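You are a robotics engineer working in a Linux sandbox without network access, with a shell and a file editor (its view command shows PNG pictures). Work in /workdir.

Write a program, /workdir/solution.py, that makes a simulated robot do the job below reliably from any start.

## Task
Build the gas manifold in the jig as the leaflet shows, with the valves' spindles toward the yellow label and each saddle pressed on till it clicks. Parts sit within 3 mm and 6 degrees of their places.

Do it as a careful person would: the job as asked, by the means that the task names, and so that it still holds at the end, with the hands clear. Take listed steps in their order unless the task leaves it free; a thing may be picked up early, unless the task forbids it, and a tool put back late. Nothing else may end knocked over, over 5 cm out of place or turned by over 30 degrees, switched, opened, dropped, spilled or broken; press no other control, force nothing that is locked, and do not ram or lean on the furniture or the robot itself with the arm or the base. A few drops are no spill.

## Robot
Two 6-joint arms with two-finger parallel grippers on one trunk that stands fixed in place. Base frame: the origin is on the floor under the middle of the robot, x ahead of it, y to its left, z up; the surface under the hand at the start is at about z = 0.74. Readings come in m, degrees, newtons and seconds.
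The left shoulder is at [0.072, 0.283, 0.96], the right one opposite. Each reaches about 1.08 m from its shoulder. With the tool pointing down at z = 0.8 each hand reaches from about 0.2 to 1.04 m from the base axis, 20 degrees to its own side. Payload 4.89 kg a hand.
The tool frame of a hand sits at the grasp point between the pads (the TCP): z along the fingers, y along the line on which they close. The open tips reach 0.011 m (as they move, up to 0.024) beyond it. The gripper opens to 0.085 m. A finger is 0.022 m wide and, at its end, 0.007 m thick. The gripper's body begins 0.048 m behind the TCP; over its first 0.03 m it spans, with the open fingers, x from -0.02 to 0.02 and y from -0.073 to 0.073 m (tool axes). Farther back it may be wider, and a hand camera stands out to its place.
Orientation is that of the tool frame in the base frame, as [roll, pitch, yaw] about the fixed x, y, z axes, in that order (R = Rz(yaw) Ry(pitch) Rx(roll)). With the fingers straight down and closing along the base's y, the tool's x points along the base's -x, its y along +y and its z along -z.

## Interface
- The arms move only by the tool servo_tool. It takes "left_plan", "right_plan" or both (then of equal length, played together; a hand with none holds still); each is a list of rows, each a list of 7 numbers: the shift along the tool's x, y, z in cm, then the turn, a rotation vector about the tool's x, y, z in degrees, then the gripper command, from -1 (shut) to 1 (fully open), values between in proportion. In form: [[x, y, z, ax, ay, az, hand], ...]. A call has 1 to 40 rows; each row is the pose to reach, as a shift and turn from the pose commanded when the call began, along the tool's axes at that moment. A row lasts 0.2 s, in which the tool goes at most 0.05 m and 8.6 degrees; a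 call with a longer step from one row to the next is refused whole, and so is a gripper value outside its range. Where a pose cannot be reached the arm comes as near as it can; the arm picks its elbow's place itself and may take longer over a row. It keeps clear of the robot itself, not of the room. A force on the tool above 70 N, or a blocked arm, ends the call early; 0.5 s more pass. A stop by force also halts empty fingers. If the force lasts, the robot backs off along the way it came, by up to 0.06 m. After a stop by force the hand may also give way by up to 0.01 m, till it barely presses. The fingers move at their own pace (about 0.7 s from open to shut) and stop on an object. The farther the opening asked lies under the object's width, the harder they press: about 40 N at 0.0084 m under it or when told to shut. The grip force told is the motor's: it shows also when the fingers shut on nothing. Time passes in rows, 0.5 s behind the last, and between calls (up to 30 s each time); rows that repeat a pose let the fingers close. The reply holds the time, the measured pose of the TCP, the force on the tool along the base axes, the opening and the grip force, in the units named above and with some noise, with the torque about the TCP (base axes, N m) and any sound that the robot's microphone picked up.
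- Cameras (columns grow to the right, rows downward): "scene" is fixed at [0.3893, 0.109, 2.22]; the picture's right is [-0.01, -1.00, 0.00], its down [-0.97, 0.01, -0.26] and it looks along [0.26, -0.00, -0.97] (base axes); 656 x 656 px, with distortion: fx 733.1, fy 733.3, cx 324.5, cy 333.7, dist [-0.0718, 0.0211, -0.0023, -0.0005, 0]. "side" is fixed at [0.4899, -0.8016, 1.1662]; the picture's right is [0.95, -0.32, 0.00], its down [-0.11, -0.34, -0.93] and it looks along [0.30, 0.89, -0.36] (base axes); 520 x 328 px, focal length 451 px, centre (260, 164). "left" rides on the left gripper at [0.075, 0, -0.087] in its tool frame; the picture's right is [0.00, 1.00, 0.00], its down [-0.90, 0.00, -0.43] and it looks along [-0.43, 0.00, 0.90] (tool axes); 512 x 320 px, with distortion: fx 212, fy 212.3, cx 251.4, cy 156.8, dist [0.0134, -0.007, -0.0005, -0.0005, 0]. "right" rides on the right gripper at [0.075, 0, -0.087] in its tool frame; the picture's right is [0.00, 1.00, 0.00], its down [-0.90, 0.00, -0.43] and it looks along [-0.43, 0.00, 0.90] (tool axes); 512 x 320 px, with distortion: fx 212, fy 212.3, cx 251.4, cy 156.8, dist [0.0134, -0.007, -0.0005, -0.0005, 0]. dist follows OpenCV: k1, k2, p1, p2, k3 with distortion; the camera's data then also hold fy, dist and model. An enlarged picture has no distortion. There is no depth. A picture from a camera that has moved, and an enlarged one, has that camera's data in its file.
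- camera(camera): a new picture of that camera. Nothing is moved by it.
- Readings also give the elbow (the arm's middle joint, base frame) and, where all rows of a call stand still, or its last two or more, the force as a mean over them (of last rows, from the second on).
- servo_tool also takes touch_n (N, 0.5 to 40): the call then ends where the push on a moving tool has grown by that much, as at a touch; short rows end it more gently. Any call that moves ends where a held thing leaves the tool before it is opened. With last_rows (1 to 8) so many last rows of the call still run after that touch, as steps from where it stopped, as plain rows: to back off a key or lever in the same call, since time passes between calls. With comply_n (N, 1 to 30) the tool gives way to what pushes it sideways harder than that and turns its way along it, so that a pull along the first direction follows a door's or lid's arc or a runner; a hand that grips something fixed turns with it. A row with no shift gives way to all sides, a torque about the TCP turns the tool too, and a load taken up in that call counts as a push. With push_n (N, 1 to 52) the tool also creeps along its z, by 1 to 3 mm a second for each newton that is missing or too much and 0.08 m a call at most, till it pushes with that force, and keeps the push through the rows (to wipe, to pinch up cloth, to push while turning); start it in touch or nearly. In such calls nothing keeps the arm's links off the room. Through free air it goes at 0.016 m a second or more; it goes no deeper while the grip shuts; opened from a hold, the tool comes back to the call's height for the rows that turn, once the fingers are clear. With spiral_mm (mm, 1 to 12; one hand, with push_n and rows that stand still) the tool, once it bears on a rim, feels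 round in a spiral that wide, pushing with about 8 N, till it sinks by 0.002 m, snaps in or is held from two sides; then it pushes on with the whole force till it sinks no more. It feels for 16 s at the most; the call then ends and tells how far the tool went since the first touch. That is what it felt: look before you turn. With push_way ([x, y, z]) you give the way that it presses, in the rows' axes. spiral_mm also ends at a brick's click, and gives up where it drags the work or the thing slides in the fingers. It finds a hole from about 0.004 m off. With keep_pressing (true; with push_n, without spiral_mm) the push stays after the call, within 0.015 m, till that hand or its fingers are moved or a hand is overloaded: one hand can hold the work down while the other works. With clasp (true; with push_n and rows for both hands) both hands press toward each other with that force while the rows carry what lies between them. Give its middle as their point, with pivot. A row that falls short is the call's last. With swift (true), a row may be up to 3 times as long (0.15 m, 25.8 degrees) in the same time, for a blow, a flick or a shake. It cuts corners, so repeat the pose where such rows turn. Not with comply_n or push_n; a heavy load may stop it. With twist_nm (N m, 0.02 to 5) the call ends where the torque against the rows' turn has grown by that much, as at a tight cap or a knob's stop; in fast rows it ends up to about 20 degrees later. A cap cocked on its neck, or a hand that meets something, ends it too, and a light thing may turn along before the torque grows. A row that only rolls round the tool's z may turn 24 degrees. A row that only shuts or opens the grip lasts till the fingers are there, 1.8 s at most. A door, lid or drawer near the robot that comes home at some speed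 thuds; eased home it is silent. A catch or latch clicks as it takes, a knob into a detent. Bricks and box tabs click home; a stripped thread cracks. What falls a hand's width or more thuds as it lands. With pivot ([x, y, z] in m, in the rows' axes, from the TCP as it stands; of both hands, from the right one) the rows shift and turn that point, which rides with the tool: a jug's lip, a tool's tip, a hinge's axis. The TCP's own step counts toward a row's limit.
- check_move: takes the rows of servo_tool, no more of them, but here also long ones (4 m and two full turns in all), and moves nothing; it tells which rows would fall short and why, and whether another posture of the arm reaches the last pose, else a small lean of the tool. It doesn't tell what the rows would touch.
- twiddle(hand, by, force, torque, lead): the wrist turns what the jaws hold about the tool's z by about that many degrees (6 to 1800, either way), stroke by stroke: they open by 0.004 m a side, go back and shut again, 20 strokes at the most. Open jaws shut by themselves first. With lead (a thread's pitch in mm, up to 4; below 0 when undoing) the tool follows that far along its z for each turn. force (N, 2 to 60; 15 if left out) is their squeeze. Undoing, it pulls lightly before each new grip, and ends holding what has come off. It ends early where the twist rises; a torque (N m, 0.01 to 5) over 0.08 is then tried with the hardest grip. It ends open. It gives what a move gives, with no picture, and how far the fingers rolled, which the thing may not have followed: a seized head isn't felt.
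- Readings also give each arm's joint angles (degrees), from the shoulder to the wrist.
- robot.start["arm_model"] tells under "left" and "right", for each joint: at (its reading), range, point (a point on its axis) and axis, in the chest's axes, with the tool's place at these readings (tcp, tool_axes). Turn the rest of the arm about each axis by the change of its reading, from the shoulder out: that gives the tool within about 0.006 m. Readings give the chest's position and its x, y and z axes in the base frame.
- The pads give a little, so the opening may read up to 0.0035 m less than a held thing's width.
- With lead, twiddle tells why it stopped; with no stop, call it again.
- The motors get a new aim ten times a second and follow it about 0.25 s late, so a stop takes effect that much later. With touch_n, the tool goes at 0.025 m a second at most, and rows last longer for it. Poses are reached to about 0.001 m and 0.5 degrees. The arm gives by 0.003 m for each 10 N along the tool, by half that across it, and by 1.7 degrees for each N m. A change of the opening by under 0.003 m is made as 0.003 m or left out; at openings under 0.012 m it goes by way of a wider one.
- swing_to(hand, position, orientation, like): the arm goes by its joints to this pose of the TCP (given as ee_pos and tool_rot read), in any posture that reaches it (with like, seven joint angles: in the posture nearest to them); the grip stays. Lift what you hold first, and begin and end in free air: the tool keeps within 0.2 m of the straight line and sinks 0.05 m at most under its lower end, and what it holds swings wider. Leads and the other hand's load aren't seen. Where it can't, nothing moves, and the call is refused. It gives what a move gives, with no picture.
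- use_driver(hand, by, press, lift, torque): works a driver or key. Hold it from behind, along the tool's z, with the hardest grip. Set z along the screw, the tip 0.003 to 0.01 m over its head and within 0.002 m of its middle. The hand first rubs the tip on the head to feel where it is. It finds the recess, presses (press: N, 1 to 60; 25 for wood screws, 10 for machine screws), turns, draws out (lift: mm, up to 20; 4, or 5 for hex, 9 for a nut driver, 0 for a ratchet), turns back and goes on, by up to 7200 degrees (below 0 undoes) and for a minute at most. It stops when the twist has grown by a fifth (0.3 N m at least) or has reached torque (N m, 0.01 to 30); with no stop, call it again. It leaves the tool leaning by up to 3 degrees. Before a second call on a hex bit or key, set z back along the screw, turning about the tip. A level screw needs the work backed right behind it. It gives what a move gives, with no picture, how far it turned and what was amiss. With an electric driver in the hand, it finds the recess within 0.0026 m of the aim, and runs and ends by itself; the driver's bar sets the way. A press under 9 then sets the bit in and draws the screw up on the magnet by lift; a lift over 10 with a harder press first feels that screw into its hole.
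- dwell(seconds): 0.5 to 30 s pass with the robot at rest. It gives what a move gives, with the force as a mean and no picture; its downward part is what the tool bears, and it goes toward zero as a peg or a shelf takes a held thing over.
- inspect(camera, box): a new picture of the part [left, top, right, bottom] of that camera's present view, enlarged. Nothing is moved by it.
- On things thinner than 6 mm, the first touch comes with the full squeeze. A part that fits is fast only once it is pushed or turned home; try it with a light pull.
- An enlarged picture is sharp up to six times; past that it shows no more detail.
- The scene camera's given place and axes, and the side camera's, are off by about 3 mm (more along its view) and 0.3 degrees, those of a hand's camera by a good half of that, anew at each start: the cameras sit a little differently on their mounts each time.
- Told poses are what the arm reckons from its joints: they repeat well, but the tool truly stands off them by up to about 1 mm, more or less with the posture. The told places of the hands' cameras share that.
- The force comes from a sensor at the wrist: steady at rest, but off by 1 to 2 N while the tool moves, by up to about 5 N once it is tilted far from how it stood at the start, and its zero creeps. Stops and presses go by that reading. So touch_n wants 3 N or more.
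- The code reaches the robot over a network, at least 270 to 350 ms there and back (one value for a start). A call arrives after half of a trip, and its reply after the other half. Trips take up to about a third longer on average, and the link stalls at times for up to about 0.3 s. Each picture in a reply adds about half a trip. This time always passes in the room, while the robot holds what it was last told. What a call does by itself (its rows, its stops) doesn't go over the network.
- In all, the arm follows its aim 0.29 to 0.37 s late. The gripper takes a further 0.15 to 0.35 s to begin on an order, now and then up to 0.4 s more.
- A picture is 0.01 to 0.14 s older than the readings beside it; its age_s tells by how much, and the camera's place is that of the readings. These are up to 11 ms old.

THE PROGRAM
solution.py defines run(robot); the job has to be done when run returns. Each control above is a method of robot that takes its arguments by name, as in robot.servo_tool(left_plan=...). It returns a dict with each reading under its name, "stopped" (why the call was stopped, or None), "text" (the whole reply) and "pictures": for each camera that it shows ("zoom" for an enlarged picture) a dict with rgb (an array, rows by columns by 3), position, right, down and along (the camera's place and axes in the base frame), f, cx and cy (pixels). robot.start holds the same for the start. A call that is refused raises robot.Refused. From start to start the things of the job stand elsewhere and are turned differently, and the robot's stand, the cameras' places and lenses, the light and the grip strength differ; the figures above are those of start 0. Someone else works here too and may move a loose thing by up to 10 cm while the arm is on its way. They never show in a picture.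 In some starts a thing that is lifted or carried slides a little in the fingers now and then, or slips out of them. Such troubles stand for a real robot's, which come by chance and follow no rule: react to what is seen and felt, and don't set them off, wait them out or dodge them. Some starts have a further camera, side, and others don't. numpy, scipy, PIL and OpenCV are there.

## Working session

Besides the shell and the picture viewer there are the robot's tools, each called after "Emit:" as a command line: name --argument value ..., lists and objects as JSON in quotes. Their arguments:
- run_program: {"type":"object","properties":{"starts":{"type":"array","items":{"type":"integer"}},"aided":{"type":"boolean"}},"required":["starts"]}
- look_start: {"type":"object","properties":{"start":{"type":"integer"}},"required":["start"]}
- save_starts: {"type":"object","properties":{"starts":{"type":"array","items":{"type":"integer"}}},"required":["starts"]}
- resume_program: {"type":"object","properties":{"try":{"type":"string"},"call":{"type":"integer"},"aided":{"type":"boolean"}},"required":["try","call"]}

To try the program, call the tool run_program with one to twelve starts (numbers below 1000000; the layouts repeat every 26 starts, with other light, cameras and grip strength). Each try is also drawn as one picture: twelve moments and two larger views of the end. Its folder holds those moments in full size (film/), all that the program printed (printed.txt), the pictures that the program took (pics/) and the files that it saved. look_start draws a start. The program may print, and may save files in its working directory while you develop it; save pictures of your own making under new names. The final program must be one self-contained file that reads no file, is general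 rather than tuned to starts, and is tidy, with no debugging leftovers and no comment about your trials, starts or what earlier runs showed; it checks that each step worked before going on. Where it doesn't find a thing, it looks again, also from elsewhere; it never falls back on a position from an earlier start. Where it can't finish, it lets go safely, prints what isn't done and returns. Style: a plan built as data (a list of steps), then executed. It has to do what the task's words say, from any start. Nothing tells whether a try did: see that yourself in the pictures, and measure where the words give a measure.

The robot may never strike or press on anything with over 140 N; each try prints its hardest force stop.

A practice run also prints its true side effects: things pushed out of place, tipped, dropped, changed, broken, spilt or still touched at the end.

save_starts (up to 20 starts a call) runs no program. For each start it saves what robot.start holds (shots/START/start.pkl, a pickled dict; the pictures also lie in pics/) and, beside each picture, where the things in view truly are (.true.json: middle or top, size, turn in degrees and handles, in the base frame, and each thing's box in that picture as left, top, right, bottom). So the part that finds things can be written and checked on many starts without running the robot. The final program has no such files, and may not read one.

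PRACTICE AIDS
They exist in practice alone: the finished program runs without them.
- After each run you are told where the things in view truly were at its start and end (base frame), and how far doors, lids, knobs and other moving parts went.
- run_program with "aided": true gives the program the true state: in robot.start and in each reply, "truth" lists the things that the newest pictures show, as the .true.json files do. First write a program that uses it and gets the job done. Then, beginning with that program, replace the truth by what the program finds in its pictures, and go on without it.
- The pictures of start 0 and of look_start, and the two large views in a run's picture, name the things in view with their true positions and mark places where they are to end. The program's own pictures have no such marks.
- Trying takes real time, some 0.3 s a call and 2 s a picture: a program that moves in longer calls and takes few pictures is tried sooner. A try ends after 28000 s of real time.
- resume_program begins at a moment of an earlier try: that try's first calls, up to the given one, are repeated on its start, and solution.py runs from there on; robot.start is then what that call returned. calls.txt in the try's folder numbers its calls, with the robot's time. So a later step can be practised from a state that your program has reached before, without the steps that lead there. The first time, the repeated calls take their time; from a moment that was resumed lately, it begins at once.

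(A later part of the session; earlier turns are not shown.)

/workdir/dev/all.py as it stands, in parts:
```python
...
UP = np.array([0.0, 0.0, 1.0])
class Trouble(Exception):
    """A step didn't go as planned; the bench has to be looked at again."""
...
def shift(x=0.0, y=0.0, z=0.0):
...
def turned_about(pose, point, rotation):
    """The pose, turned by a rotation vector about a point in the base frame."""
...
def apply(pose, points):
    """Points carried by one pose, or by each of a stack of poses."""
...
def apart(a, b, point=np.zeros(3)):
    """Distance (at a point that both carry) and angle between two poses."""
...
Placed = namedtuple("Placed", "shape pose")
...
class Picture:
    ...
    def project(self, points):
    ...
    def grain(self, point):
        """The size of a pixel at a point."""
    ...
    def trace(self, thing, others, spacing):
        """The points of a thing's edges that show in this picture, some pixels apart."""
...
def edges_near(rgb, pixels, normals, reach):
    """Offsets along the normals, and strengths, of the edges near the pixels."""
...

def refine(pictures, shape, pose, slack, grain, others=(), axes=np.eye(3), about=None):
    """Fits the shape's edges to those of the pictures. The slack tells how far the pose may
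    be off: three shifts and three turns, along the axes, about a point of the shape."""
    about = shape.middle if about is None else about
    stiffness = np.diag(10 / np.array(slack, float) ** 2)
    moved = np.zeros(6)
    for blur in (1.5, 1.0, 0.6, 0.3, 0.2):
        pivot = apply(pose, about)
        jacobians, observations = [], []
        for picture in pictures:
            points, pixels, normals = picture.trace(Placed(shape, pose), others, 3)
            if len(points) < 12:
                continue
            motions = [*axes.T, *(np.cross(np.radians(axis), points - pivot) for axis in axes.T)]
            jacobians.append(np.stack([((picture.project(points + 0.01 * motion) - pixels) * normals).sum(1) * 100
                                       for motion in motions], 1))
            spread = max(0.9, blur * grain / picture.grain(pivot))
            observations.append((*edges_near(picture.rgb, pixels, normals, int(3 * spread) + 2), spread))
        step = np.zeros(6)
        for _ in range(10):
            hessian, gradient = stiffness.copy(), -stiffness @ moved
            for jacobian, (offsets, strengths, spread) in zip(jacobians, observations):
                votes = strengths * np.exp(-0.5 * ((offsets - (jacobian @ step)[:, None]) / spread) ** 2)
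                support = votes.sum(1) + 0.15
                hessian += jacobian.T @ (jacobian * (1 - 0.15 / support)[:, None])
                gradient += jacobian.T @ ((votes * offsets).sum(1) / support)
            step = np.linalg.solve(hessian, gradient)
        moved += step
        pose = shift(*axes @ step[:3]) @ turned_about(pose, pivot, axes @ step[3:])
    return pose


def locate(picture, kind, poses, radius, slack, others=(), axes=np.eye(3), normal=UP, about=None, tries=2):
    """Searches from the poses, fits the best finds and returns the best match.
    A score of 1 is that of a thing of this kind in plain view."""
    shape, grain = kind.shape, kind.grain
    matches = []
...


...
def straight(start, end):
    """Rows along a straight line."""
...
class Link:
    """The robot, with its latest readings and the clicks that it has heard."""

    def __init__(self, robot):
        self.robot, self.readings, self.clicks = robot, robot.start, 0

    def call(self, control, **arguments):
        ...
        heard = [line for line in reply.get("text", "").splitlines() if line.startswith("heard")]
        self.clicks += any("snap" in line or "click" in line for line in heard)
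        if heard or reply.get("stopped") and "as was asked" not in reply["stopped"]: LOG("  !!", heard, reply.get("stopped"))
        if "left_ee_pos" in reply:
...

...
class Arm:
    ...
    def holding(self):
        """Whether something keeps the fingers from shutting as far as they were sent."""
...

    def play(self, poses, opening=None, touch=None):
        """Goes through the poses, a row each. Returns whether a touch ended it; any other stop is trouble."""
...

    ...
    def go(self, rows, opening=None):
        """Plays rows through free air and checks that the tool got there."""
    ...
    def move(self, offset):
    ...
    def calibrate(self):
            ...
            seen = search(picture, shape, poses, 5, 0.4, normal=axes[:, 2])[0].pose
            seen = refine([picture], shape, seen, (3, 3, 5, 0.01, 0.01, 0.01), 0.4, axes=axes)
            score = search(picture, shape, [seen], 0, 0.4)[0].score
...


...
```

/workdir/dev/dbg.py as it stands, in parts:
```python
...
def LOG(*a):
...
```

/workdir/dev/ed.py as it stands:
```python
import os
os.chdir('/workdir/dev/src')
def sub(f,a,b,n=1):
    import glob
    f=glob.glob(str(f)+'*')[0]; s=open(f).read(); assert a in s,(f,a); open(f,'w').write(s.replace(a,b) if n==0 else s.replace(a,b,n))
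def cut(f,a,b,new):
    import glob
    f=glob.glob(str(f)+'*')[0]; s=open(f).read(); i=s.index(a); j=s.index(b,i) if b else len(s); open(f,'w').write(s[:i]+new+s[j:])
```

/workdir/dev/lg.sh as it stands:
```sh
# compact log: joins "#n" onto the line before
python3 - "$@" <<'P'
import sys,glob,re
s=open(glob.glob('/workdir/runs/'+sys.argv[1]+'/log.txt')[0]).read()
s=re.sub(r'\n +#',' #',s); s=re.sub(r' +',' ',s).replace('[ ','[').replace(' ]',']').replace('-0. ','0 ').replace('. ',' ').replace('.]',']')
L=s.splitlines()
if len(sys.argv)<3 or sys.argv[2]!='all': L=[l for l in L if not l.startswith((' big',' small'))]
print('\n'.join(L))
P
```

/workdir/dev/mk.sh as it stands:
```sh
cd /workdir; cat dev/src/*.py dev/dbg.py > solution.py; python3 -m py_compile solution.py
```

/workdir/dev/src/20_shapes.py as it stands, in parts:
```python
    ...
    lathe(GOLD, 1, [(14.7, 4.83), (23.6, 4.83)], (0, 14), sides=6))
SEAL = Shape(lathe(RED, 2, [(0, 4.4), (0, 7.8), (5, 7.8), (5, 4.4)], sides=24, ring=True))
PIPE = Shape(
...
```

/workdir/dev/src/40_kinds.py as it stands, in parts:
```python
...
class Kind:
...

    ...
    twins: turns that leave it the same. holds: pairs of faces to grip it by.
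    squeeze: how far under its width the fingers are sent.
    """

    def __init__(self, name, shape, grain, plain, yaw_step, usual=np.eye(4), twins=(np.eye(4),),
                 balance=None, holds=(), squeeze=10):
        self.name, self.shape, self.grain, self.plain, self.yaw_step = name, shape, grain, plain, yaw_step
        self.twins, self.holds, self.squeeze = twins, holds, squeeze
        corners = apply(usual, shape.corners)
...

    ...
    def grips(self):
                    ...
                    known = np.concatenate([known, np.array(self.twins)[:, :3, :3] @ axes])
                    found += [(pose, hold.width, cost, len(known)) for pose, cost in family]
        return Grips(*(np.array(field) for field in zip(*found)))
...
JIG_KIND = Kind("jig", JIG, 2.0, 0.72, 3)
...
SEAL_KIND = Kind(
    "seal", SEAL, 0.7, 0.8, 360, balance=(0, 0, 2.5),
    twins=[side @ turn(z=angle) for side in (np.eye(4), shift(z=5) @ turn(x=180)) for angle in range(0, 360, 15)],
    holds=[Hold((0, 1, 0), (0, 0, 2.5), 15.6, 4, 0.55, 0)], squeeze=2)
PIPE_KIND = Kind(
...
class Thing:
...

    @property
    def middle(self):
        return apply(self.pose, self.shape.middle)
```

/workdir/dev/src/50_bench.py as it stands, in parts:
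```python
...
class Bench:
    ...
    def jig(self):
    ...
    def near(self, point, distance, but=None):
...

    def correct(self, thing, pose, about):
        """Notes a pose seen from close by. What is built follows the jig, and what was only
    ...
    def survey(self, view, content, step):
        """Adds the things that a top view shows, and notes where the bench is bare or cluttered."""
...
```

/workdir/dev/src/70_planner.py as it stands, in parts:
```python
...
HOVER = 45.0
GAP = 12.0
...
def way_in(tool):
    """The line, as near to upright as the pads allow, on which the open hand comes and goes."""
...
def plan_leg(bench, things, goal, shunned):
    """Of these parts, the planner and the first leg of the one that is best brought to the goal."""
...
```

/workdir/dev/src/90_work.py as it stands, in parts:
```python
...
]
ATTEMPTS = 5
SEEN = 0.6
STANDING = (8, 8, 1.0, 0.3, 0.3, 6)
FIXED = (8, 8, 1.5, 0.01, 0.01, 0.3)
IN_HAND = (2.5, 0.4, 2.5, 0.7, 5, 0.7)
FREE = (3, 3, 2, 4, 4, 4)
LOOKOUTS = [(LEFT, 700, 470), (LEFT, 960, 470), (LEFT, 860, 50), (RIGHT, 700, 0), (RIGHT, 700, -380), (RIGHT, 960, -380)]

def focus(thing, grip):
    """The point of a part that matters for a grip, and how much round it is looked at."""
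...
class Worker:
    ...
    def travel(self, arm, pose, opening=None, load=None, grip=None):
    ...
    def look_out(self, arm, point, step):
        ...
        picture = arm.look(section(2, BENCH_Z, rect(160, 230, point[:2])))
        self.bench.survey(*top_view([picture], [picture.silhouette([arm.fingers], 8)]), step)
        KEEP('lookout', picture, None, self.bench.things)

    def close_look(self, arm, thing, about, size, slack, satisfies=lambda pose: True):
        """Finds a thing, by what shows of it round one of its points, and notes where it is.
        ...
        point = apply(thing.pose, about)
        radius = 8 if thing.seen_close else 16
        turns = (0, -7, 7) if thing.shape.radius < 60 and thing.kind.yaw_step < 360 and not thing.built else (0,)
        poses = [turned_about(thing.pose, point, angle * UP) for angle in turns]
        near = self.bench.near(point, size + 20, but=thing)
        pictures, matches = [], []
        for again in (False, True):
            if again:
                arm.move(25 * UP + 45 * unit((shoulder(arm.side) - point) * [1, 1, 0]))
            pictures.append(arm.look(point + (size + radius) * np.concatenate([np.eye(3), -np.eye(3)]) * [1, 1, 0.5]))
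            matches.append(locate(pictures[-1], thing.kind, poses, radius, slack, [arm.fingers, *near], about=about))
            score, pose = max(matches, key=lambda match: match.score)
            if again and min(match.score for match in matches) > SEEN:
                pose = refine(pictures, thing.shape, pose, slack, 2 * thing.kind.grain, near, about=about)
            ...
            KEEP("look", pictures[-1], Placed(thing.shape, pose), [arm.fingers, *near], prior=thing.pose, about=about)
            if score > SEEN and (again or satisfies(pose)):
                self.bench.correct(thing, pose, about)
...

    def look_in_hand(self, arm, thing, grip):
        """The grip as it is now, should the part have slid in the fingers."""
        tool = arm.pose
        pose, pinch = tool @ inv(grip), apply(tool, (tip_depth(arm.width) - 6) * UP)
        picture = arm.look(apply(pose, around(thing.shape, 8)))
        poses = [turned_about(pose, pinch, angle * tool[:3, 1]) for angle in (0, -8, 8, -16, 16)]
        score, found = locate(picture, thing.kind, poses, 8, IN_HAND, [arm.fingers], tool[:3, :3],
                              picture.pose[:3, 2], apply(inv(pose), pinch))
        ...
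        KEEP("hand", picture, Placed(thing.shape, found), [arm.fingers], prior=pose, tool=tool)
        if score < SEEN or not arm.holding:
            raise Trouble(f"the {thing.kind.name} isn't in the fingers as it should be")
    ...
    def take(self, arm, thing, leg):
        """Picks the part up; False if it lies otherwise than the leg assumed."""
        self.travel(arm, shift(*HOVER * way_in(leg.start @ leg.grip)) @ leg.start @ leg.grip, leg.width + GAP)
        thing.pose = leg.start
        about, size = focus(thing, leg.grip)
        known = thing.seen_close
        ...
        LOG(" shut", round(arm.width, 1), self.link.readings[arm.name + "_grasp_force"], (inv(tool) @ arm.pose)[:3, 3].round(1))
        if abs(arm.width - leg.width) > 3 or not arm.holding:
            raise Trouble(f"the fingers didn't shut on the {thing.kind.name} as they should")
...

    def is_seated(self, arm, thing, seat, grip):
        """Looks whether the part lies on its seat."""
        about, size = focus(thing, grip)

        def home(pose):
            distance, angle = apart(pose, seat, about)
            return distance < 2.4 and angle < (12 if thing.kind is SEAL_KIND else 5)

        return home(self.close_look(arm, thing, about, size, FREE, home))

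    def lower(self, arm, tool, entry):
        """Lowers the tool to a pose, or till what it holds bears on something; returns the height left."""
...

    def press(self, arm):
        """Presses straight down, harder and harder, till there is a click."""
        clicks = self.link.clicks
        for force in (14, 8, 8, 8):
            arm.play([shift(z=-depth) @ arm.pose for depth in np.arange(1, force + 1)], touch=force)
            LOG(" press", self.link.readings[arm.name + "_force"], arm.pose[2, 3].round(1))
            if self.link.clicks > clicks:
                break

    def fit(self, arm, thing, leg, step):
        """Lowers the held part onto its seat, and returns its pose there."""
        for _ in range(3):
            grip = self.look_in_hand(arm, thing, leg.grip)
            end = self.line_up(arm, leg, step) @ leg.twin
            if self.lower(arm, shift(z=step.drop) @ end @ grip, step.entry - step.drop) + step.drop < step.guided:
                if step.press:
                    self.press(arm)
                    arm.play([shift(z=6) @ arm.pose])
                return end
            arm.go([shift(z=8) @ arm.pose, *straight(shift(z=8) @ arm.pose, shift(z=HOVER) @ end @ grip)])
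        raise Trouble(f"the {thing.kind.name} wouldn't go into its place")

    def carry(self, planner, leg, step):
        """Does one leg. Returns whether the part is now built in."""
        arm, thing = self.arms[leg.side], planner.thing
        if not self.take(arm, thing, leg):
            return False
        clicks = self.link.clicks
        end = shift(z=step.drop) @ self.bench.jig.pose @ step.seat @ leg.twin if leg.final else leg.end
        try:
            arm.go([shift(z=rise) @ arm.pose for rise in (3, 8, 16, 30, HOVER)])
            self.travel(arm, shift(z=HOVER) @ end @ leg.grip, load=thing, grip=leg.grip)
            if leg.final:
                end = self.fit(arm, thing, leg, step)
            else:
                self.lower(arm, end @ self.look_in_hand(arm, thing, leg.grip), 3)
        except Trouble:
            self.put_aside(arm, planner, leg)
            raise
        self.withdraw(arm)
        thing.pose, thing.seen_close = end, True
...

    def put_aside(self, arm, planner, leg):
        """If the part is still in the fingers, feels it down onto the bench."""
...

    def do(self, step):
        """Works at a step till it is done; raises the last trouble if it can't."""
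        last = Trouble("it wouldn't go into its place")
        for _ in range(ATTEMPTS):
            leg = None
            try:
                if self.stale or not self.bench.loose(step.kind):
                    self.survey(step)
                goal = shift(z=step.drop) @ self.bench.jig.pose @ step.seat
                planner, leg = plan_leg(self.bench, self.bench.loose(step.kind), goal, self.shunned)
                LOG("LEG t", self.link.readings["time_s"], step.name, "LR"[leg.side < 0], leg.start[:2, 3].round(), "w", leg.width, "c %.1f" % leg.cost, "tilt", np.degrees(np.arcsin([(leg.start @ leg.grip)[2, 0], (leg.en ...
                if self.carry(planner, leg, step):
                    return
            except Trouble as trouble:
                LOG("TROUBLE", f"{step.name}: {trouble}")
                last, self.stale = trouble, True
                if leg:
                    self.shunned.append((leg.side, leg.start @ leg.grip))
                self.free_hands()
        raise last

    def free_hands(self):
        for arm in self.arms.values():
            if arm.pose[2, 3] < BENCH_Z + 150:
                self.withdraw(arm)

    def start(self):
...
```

```bash
cd /workdir && sh dev/lg.sh 013_start1 | awk '/seal 1/{p=1} p' | cut -c1-130 | head -100
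```

```text
LEG t 183.8 seal 1 on its spigot R [937 -374] w 15.6 c 1.5 tilt [15 15] 
 look seal 1.23 [-2.7 1.2 -0.7] [0.1 0.1 0.2] #20
 shut 13.7 1.3 [-0.1 -0.2 0.5]
TROUBLE seal 1 on its spigot: the fingers didn't shut on the seal as they should
 seated? 0.23
LEG t 217.7 seal 1 on its spigot R [927 -289] w 15.6 c 1.5 tilt [15 15] 
 look seal 1.22 [-0.9 -0.8 -0.5] [0.1 0 0.5] #22
 shut 14.0 0.9 [0.8 -0.1 -0]
TROUBLE seal 1 on its spigot: the fingers didn't shut on the seal as they should
 seated? 0.23
LEG t 271.5 seal 1 on its spigot R [927 -289] w 15.6 c 1.5 tilt [15 15] 
 look seal 1.22 [-0.8 -0.2 -0.9] [0.1 0.1 0.8] #24
 shut 14.4 1.4 [-0.3 0 0.1]
 hand 1.09 [0.1 0.1 0.4] [0.1 -3.6 0] 14.8 #25
 look valve 1.14 [-0.2 0.9 0.2] [0.2 0 0.8] #26
 lowered False [0 -0.2 -2] [0.4, -0.8, 0.0]
 look seal 1.03 [-0.1 0.6 1.5] [-6.9 0 -0.1] #27
LEG t 335.9 seal 2 on its spigot R [935 -373] w 15.6 c 0.8 tilt [0 0] 
 look seal 1.18 [-0.2 -0.2 -0.8] [0.1 0.1 -1.1] #28
 shut 14.0 1.6 [-0.6 -0.5 -0.6]
TROUBLE seal 2 on its spigot: the fingers didn't shut on the seal as they should
 seated? 0.22
LEG t 363.3 seal 2 on its spigot R [923 -247] w 15.6 c 0.8 tilt [0 0] 
 look seal 1.17 [-1 -0.3 -0.9] [0.1 0 -0.1] #30
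 shut 15.6 8.7 [0.1 -0.4 -0.5]
 hand 1.02 [-1.5 -0.1 2.4] [-0.2 -4.4 -0.1] 15.6 #31
 look valve 1.16 [-0.4 0.4 0.2] [0.1 0.4 -0.3] #32
 lowered True [0.2 -0.3 0.7] [-0.8, -0.5, 0.6]
 look seal 0.96 [-1 0.7 -0.1] [0.5 -0.2 -0.2] #33
LEG t 426.6 seal 3 on its spigot R [931 -331] w 15.6 c 0.7 tilt [0 0] 
 look seal 1.18 [0 -0.3 -1.1] [0.1 0.1 -0.4] #34
 shut 15.6 10.7 [-0.2 0.4 -0.3]
 hand 1.0 [-1.1 0 2.4] [0.2 -7 -0] 15.6 #35
 look valve 1.16 [-0.3 0.8 0] [0.1 0.4 -0.4] #36
 lowered False [-0.1 -0.5 -1.7] [0.8, -1.3, 0.6]
 look seal 1.01 [-1 0.5 -0] [0.4 0.3 0.2] #37
LEG t 461.4 seal 4 on its spigot R [935 -373] w 15.6 c 1.7 tilt [15 15] 
 look seal 1.23 [-0.2 0.2 -0.9] [0 0.1 -0.5] #38
 shut 16.0 11.6 [0 0.1 -0.2]
 hand 1.05 [-0.7 -0.2 1.3] [-0.7 -3.7 -0.1] 16.0 #39
 look valve 1.19 [-0.3 0.6 0.4] [0 0.1 -0.1] #40
 lowered False [0.1 -0.3 -1.7] [-0.2, -0.7, 0.8]
 look seal 1.02 [-0.2 -0.3 -0.4] [-0.3 -1.5 0.6] #41
LEG t 488.7 pipe on the valves R [721 -0] w 16.24 c 0.1 tilt [0 0] 
 look pipe 0.97 [0.7 0.7 -0] [0.1 0 -0] #42
 shut 16.8 41.0 [-0.3 -0.4 0.6]
 hand 0.64 [0.1 -0.2 1.1] [0 0.5 0.1] 16.8 #43
 look jig 0.83 [-0.2 -0.4 -0] [0 0 -0] #44
 lowered False [0.5 0.2 -0.3] [0.2, -0.5, 2.2]
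 look pipe 0.92 [0.4 -0.1 -0.8] [-0.6 0.1 0.3] #45
LEG t 515.2 saddle 1 clicked on R [746 -429] w 25.6 c 5.4 tilt [60 -30] 
 look saddle 1.28 [-1.6 0.2 0.4] [-0.1 0 1] #46
 shut 25.4 34.6 [0.4 0.2 -0.6]
 hand 1.01 [-0.6 0 1] [0.2 -0.2 0.1] 25.4 #47
 look jig 0.64 [-0.1 0 -0.5] [0 0 0] #48
 lowered False [-0.4 -0.1 1.5] [-0.2, -1.3, 2.3]
 !! ['heard: snap'] stopped in row 11 (right hand): the force on the tool changed by as much as was asked; the commanded pose now 
 press [0.4, -1.3, 0.5] 808.8
 look saddle 0.85 [-0.2 0.2 1.5] [13.3 -0.2 -0.2] #49
 look saddle 0.9 [-0.2 1.5 1.3] [18.4 -0.9 -0.3] #50
LEG t 559.0 saddle 1 clicked on L [829 119] w 25.6 c 2.8 tilt [18 0] 
 look saddle 0.6 [0.3 2.6 2.3] [0.1 0.2 4.1] #51
 look saddle 0.66 [0 -1.9 0.6] [-0.1 0.1 5.8] #52
 shut 26.1 36.4 [-0.1 -0.3 -0.1]
 !! ['heard: thud'] stopped in row 14 (left hand): the force on the tool passed its limit at 81 N (the readings are from after the
 aside False 16.0 [807 99 876]
TROUBLE saddle 1 clicked on: stopped in row 14 (left hand): the force on the tool passed its limit at 81 N (the readings are from 
 seated? 0.21
LEG t 602.1 saddle 1 clicked on R [1032 -309] w 35.9 c 24.6 tilt [30 30] [715 -240]
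 look saddle 1.28 [-1.3 0.2 -1] [-0.1 0.2 0.1] #54
 shut 35.5 35.0 [0.2 -0.2 -0.2]
 hand 1.2 [-0.3 0.1 0.1] [0.2 0.2 0.4] 35.5 #55
 lowered False [0.3 0.2 -0.8] [-0.5, -1.5, 2.6]
LEG t 666.2 saddle 1 clicked on R [715 -240] w 25.6 c 11.5 tilt [-30 60] [700 -150]
 look saddle 1.28 [-0.1 0 -0.6] [-0.1 0.2 0.1] #56
 shut 25.7 36.9 [0.1 -0.2 0.4]
 hand 0.84 [-0.5 0.1 0.2] [0.6 0.1 -0.2] 25.7 #57
 lowered True [-0.4 0.1 -0.2] [-1.7, -0.7, 0.6]
LEG t 696.1 saddle 1 clicked on L [700 -150] w 25.6 c 2.5 tilt [0 0] 
 look saddle 1.33 [-0.3 -0.3 -0.1] [0.1 0 -0.2] #58
 shut 25.4 34.8 [-0.2 0.3 0.5]
 hand 0.88 [-0.2 0 -0.5] [-0.2 0 0.1] 25.4 #59
 look jig 0.65 [0.3 0.5 0.4] [0 0 -0.1] #60
 lowered True [0.7 0 6.8] [-0.5, -0.4, 2.6]
 hand 0.87 [-0.2 0 -0.4] [-0.2 0.1 0.1] 25.4 #61
 look jig 0.65 [0 -0.2 -0.1] [0 0 -0] #62
 lowered True [0.4 -0.3 7] [-0.3, -0.4, 1.7]
 hand 0.86 [-0.2 0 -0.4] [-0.2 0.1 0.1] 25.4 #63
 look jig 0.65 [0 0.1 -0.1] [0 0 0] #64
 lowered True [0 0 6.7] [-0.5, -0.8, 2.3]
 aside True 25.4 [829 113 862]
 lowered True [0 -0.1 -0.6] [-0.5, -1.3, 1.0]
TROUBLE saddle 1 clicked on: the saddle wouldn't go into its place
```

```bash
cd /workdir && python3 dev/kv.py 013_start0 a 3 0 42 43 44 45 46 47 50 54 63 65 66 67;  python3 dev/kv.py 013_start1 b 3 0 46 47 48 49 50 51
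```

```text
(no output)
```

View /workdir/v/a.png

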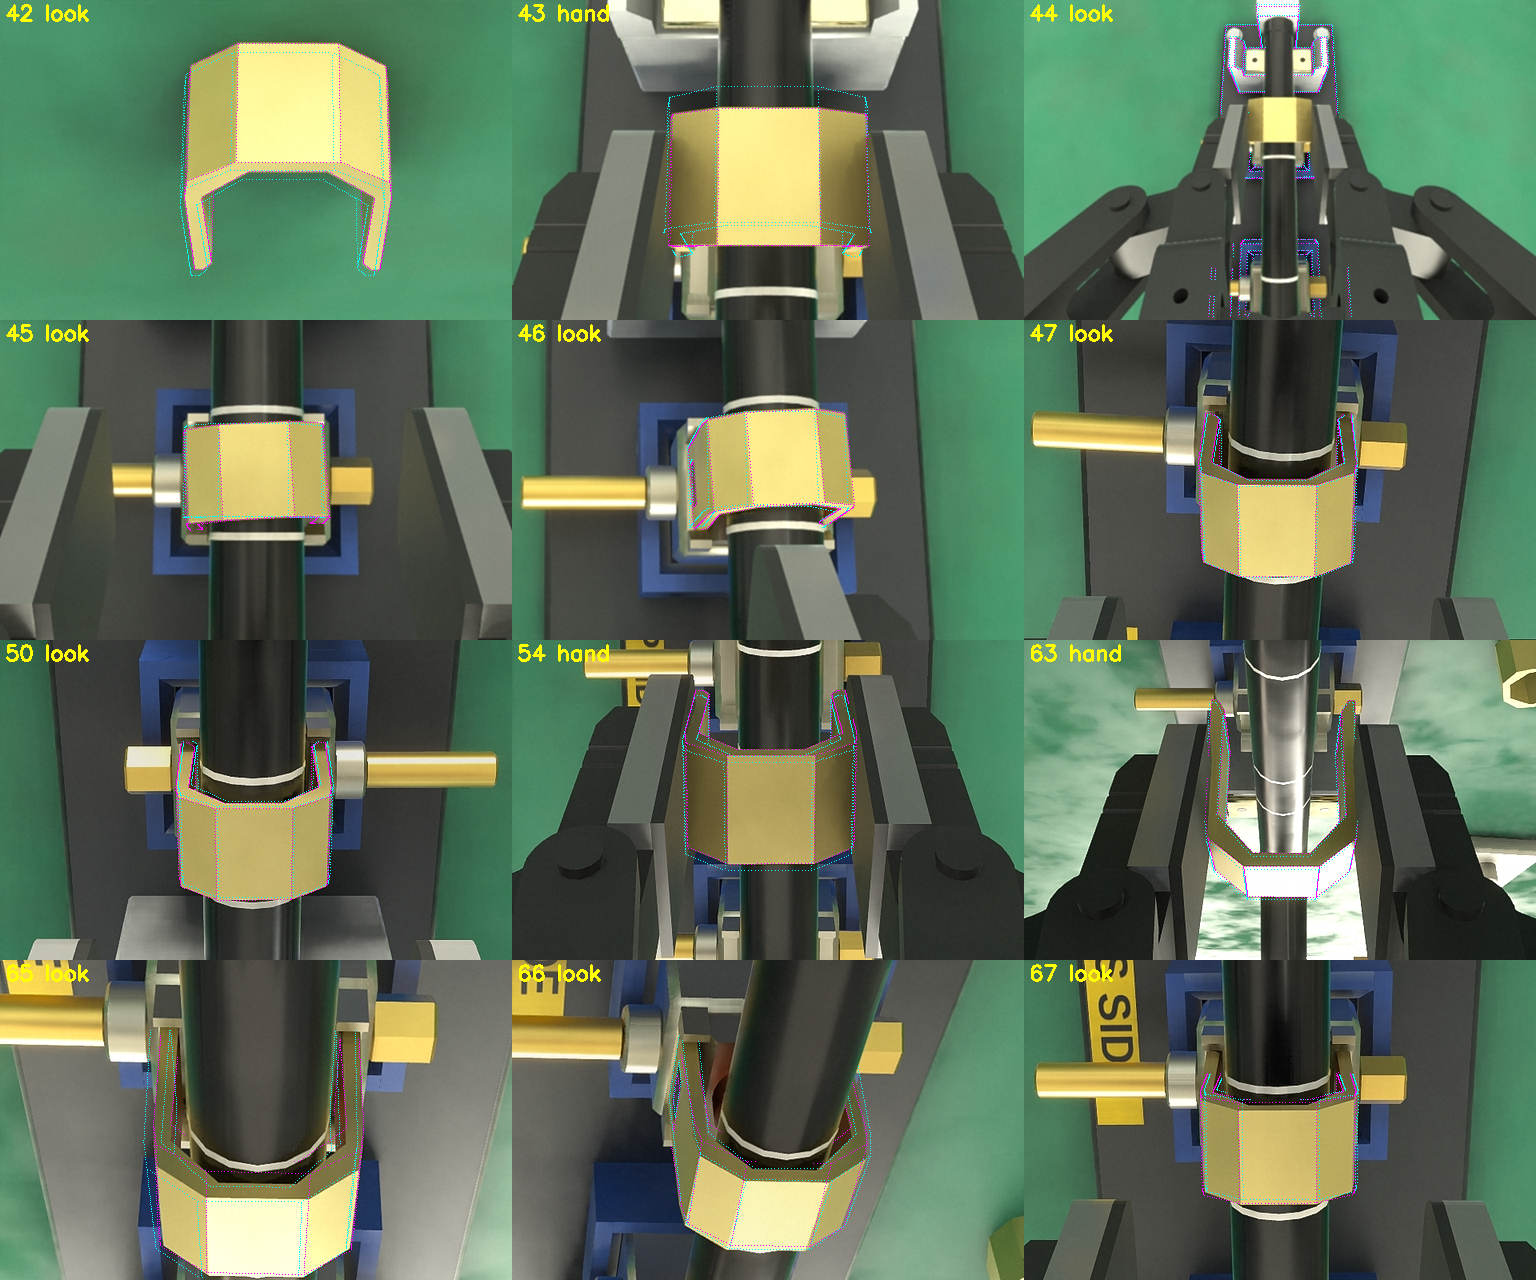

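View /workdir/v/b.png

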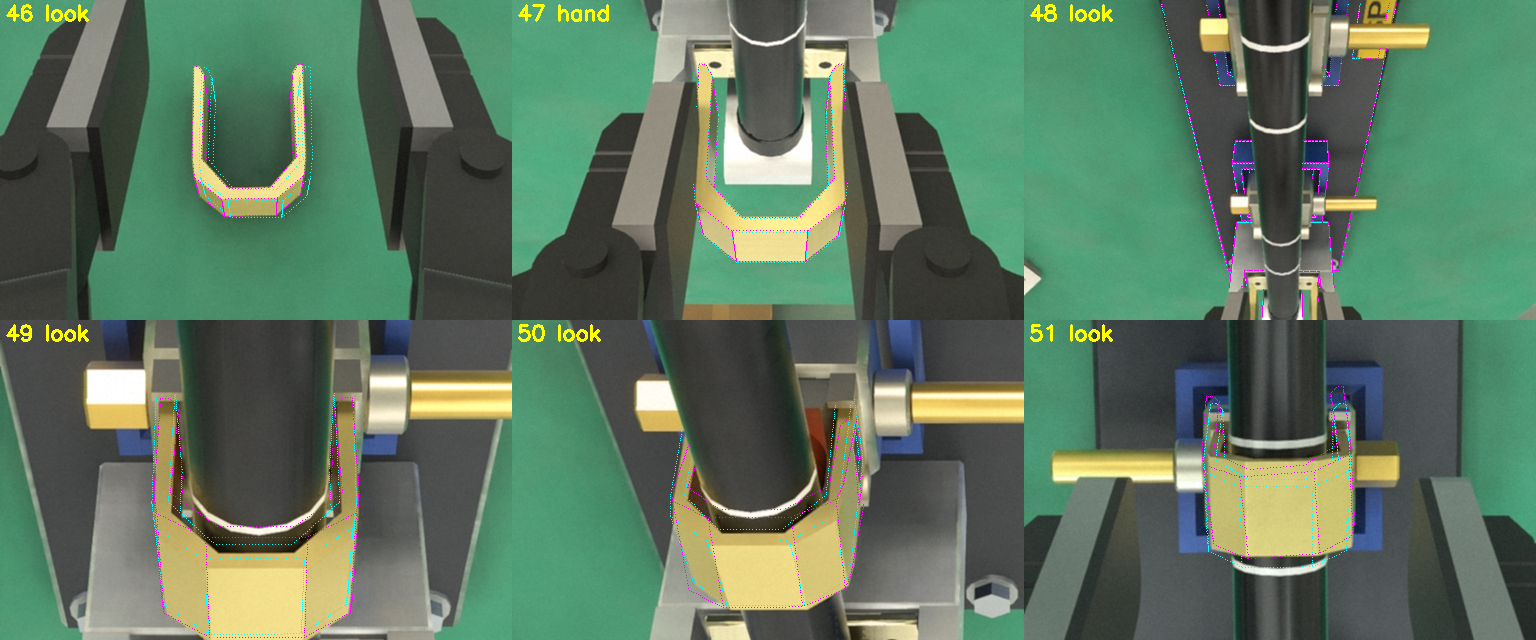

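```bash
cd /workdir && python3 dev/kv.py 013_start1 a 3 0 20 22 24 25 28 30 31 35 39; sed -n 1,3p runs/013_start1/calls.txt | cut -c1-200; awk '$0 ~ /^ *(7[0-9]|8[0-9])[ .:]/' runs/013_start1/calls.txt | cut -c1-170
```

```text
1 3.8 s servo_tool
2 6.6 s servo_tool
3 8.6 s servo_tool
70 160.2 s servo_tool
71 163.2 s servo_tool
72 165.2 s servo_tool
73 167.5 s servo_tool
74 172.7 s servo_tool
75 174.5 s servo_tool
76 174.9 s inspect
77 175.4 s inspect
78 177.1 s servo_tool
79 180.4 s servo_tool
80 182.4 s servo_tool
81 183.8 s servo_tool
82 184.1 s inspect
83 191.5 s servo_tool
84 194.7 s servo_tool
85 199.8 s servo_tool
86 201.1 s servo_tool
87 201.4 s inspect
88 203.2 s servo_tool
89 206.2 s servo_tool
```

View /workdir/v/a.png

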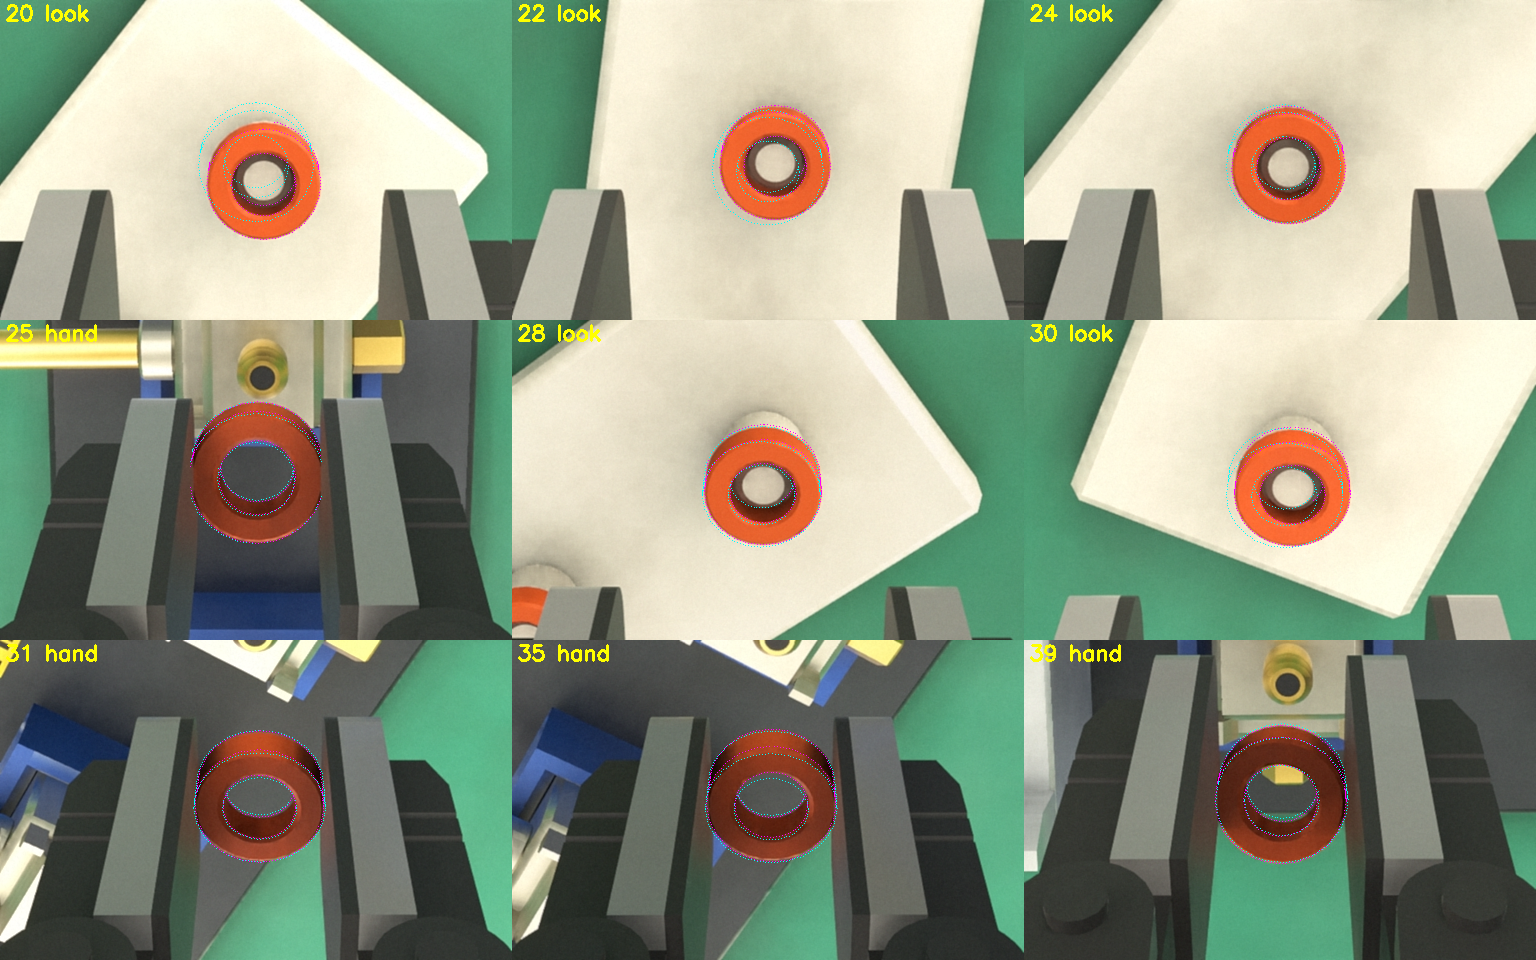

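```bash
cd /workdir
cat > /tmp/e.py <<'EOF'
exec(open('/workdir/dev/ed.py').read())
cut(30,"def refine(","def locate(",'''def refine(pictures, shape, pose, slack, grain, others=(), axes=np.eye(3), about=None):
    """Fits the shape's edges to those of the pictures. The slack tells how far the pose may
    be off: three shifts and three turns, along the axes, about a point of the shape.
    A seventh unknown lets the thing look a little larger or smaller than it is."""
    about = shape.middle if about is None else about
    stiffness = np.diag(10 / np.array([*slack, SWELL]) ** 2)
    moved = np.zeros(7)
    for blur in (1.5, 1.0, 0.6, 0.3, 0.2):
        pivot, middle = apply(pose, about), apply(pose, shape.middle)
        jacobians, observations = [], []
        for picture in pictures:
            points, pixels, normals = picture.trace(Placed(shape, pose), others, 3)
            if len(points) < 12:
                continue
            motions = [*axes.T, *(np.cross(np.radians(axis), points - pivot) for axis in axes.T),
                       (points - middle) / shape.radius]
            jacobians.append(np.stack([((picture.project(points + 0.01 * motion) - pixels) * normals).sum(1) * 100
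                                       for motion in motions], 1))
            spread = max(0.9, blur * grain / picture.grain(pivot))
            observations.append((*edges_near(picture.rgb, pixels, normals, int(3 * spread) + 2), spread))
        step = np.zeros(7)
        for _ in range(10):
            hessian, gradient = stiffness.copy(), -stiffness @ moved
            for jacobian, (offsets, strengths, spread) in zip(jacobians, observations):
                votes = strengths * np.exp(-0.5 * ((offsets - (jacobian @ step)[:, None]) / spread) ** 2)
                support = votes.sum(1) + 0.15
                hessian += jacobian.T @ (jacobian * (1 - 0.15 / support)[:, None])
                gradient += jacobian.T @ ((votes * offsets).sum(1) / support)
            step = np.linalg.solve(hessian, gradient)
        moved[:6] += step[:6]
        pose = shift(*axes @ step[:3]) @ turned_about(pose, pivot, axes @ step[3:6])
    return pose


''')
sub(30,"def refine(pictures, shape, pose, slack, grain, others=(), axes=np.eye(3), about=None):","def refine(pictures, shape, pose, slack, grain, others=(), axes=np.eye(3), about=None, swell=0.35):")
sub(30,"[*slack, SWELL]","[*slack, swell]")
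sub(80,"0.4, axes=axes)","0.4, axes=axes, swell=0.01)")
sub(20,"(0, 7.8), (5, 7.8)","(0, 7.78), (5, 7.78)")
sub(40,"balance=None, holds=(), squeeze=10):","balance=None, holds=(), squeeze=10, lean=None, wobble=5):")
sub(40,"self.twins, self.holds, self.squeeze = twins, holds, squeeze","self.twins, self.holds, self.squeeze, self.lean, self.wobble = twins, holds, squeeze, lean, wobble")
sub(40,"    squeeze: how far under its width the fingers are sent.\n","    squeeze: how far under its width the fingers are sent. lean: the best angle between its\n    axis and the fingers, if there is one. wobble: how far it is expected to turn between them.\n")
sub(40,"                    found += [(pose, hold.width, cost, len(known)) for pose, cost in family]","""                    toll = 0 if self.lean is None else abs(np.degrees(np.arccos(abs(axes[2, 2]))) - self.lean) / 12
                    found += [(pose, hold.width, cost + toll, len(known)) for pose, cost in family]""")
sub(40,"squeeze=2)","squeeze=1.7, lean=30, wobble=1)")
cut(80,"    @property\n    def holding","    def play(",'''    @property
    def hand(self):
        return [Placed(shape(round(self.width)), self.pose) for shape in (fingers, hand_body)]

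    def holds(self, width):
        return abs(self.width - width) < 3

''')
sub(90,"[arm.fingers, *near]","arm.hand + near",0)
sub(90,"[arm.fingers]","arm.hand",0)
sub(90,"SEEN = 0.6\n","SEEN, GLIMPSED = 0.6, 0.45\n")
sub(90,"FIXED = (8, 8, 1.5,","FIXED = (5, 5, 0.5,")
sub(90,"IN_HAND = (2.5, 0.4, 2.5, 0.7, 5, 0.7)\n","")
sub(90,"radius, 8, IN_HAND" if 0 else "poses, 8, IN_HAND, arm.hand, tool[:3, :3],","poses, 8, slack, arm.hand, tool[:3, :3],")
sub(90,"        poses = [turned_about(pose, pinch, angle * tool[:3, 1]) for angle in (0, -8, 8, -16, 16)]\n","""        slack = (2.5, 0.4, 2.5, 0.7, thing.kind.wobble, 0.7)
        poses = [turned_about(pose, pinch, 1.6 * k * thing.kind.wobble * tool[:3, 1]) for k in range(-2, 3)]
""")
sub(90,"if score < SEEN or not arm.holding:","if score < (SEEN if thing.kind is SEAL_KIND else GLIMPSED) or not arm.holds(leg.width):")
sub(90,"def look_in_hand(self, arm, thing, grip):","def look_in_hand(self, arm, thing, leg):")
sub(90,"        tool = arm.pose\n        pose, pinch","        tool, grip = arm.pose, leg.grip\n        pose, pinch")
sub(90,"self.look_in_hand(arm, thing, leg.grip)","self.look_in_hand(arm, thing, leg)",0)
sub(90,"if abs(arm.width - leg.width) > 3 or not arm.holding:","if not arm.holds(leg.width):")
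sub(90,"arm.holding","arm.holds(leg.width)",0)
sub(90,"        near = self.bench.near(point, size + 20, but=thing)\n","        near = self.bench.near(point, size + 20, but=thing)\n        enough = GLIMPSED if thing.kind is JIG_KIND else SEEN\n")
sub(90,"for match in matches) > SEEN:","for match in matches) > enough:")
sub(90,"if score > SEEN and (again","if score > enough and (again")
sub(90,"radius = 8 if thing.seen_close else 16","radius = (4 if thing.kind is JIG_KIND else 8) if thing.seen_close else 16")
sub(90,"* np.concatenate([np.eye(3), -np.eye(3)]) * [1, 1, 0.5])","* np.concatenate([np.eye(3), -np.eye(3)]))")
cut(90,"    def is_seated(","    def lower(",'''    def is_seated(self, arm, thing, seat, grip):
        """Looks whether the part lies on its seat."""
        def home(pose):
            offsets = apply(pose, thing.shape.corners) - apply(seat, thing.shape.corners)
            return np.sqrt((offsets ** 2).sum(1).mean()) < 2.6

        return home(self.close_look(arm, thing, *focus(thing, grip), FREE, home))

''')
cut(90,"    def press(","    def put_aside",'''    def press(self, arm):
        """Presses straight down, harder and harder, till there is a click."""
        for force in (20, 28, 38):
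            if not self.link.clicked:
                arm.play([shift(z=-depth) @ arm.pose for depth in np.linspace(0, force * 0.8, 17)[1:]], touch=force)
                LOG(" press", force, arm.pose[2, 3].round(1))
        return self.link.clicked

    def lift(self, arm, thing):
        if arm.play([shift(z=rise) @ arm.pose for rise in range(3, 16, 3)], touch=9):
            raise Trouble(f"the {thing.kind.name} is caught on something")

    def fit(self, arm, thing, leg, step):
        """Lowers the held part onto its seat, and returns its pose there."""
        for _ in range(3):
            grip = self.look_in_hand(arm, thing, leg)
            end = self.line_up(arm, leg, step) @ leg.twin
            height = self.lower(arm, shift(z=step.drop) @ end @ grip, step.entry - step.drop) + step.drop
            if self.link.clicked or height < step.guided and (not step.press or self.press(arm)):
                return end
            self.lift(arm, thing)
            arm.go(straight(arm.pose, shift(z=HOVER) @ end @ grip))
        raise Trouble(f"the {thing.kind.name} wouldn't go into its place")

    def carry(self, planner, leg, step):
        """Does one leg. Returns whether the part is now on its seat."""
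        arm, thing = self.arms[leg.side], planner.thing
        self.travel(arm, shift(*HOVER * way_in(leg.start @ leg.grip)) @ leg.start @ leg.grip, leg.width + GAP)
        thing.pose = leg.start
        if self.bench.at_seat(step, thing) and not step.press:
            if self.is_seated(arm, thing, nearest_twin(thing, self.bench.jig.pose @ step.seat), leg.grip):
                return True
        if not self.take(arm, thing, leg):
            return False
        self.lift(arm, thing)
        end = shift(z=step.drop) @ self.bench.jig.pose @ step.seat @ leg.twin if leg.final else leg.end
        try:
            arm.move((HOVER - 15) * UP)
            self.travel(arm, shift(z=HOVER) @ end @ leg.grip, load=thing, grip=leg.grip)
            if leg.final:
                end = self.fit(arm, thing, leg, step)
            else:
                self.lower(arm, end @ self.look_in_hand(arm, thing, leg), 3)
        except Trouble:
            if not self.link.clicked:
                self.put_aside(arm, planner, leg)
            raise
        self.withdraw(arm)
        thing.pose, thing.seen_close = end, True
        return leg.final and (step.press or self.is_seated(arm, thing, end, leg.grip))

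''')
sub(90,'''        self.travel(arm, shift(*HOVER * way_in(leg.start @ leg.grip)) @ leg.start @ leg.grip, leg.width + GAP)
        thing.pose = leg.start
        about, size''','''        about, size''')
cut(90,"    def do(self","    def free_hands",'''    def do(self, step):
        """Works at a step till it is done; raises the last trouble if it can't."""
        last = Trouble("it wouldn't go into its place")
        self.link.clicked = False
        for _ in range(ATTEMPTS):
            leg, done = None, False
            try:
                if self.stale or not self.bench.loose(step.kind):
                    self.survey(step)
                loose = self.bench.loose(step.kind)
                loose = [thing for thing in loose if self.bench.at_seat(step, thing)] or loose
                planner, leg = plan_leg(self.bench, loose, shift(z=step.drop) @ self.bench.jig.pose @ step.seat, self.shunned)
                LOG("LEG t", self.link.readings["time_s"], step.name, "LR"[leg.side < 0], leg.start[:2, 3].round(), "w", leg.width, "c %.1f" % leg.cost, "tilt", np.degrees(np.arcsin([(leg.start @ leg.grip)[2, 0], (leg.end @ leg.grip)[2, 0]])).round(), "" if leg.final else leg.end[:2, 3].round())
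                done = self.carry(planner, leg, step)
            except Trouble as trouble:
                LOG("TROUBLE", f"{step.name}: {trouble}")
                last, self.stale = trouble, True
                if leg:
                    self.shunned.append((leg.side, leg.start @ leg.grip))
                self.free_hands()
            if done or step.press and self.link.clicked:
                planner.thing.pose, planner.thing.built = self.bench.jig.pose @ step.seat, True
                return
        raise last

''')
sub(90,"if self.link.clicked or height < step.guided and (not step.press or self.press(arm)):","if (self.link.clicked or height < step.guided and self.press(arm)) if step.press else height < step.guided:")
sub(90,"            if not self.link.clicked:\n                self.put_aside","            if not (step.press and self.link.clicked):\n                self.put_aside")
sub(90,"def focus(",'''def nearest_twin(thing, pose):
    """Of the poses that look like this one, the nearest to the thing's."""
    return min(pose @ np.array(thing.kind.twins), key=lambda twin: apart(twin, thing.pose)[1])


def focus(''')
sub(80,"self.robot, self.readings, self.clicks = robot, robot.start, 0","self.robot, self.readings, self.clicked = robot, robot.start, False")
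sub(80,"self.clicks += any","self.clicked |= any")
sub(80,"and the clicks that it has heard","and whether it has heard a click")
sub(80,'''if heard or reply.get("stopped") and "as was asked" not in reply["stopped"]: LOG("  !!", heard, reply.get("stopped"))''','''LOG("  !!", heard, str(reply.get("stopped"))[:110]) if heard or reply.get("stopped") and "as was asked" not in reply["stopped"] else 0''')
sub(50,"    def correct(",'''    def at_seat(self, step, thing):
        """Whether a thing lies on or close by the step's seat."""
        return np.linalg.norm(thing.middle - apply(self.jig.pose @ step.seat, thing.shape.middle)) < 15

    def correct(''')
sub(90,"ATTEMPTS = 5","ATTEMPTS = 7")
EOF
python3 /tmp/e.py && sh dev/mk.sh
```

```text
(no output)
```

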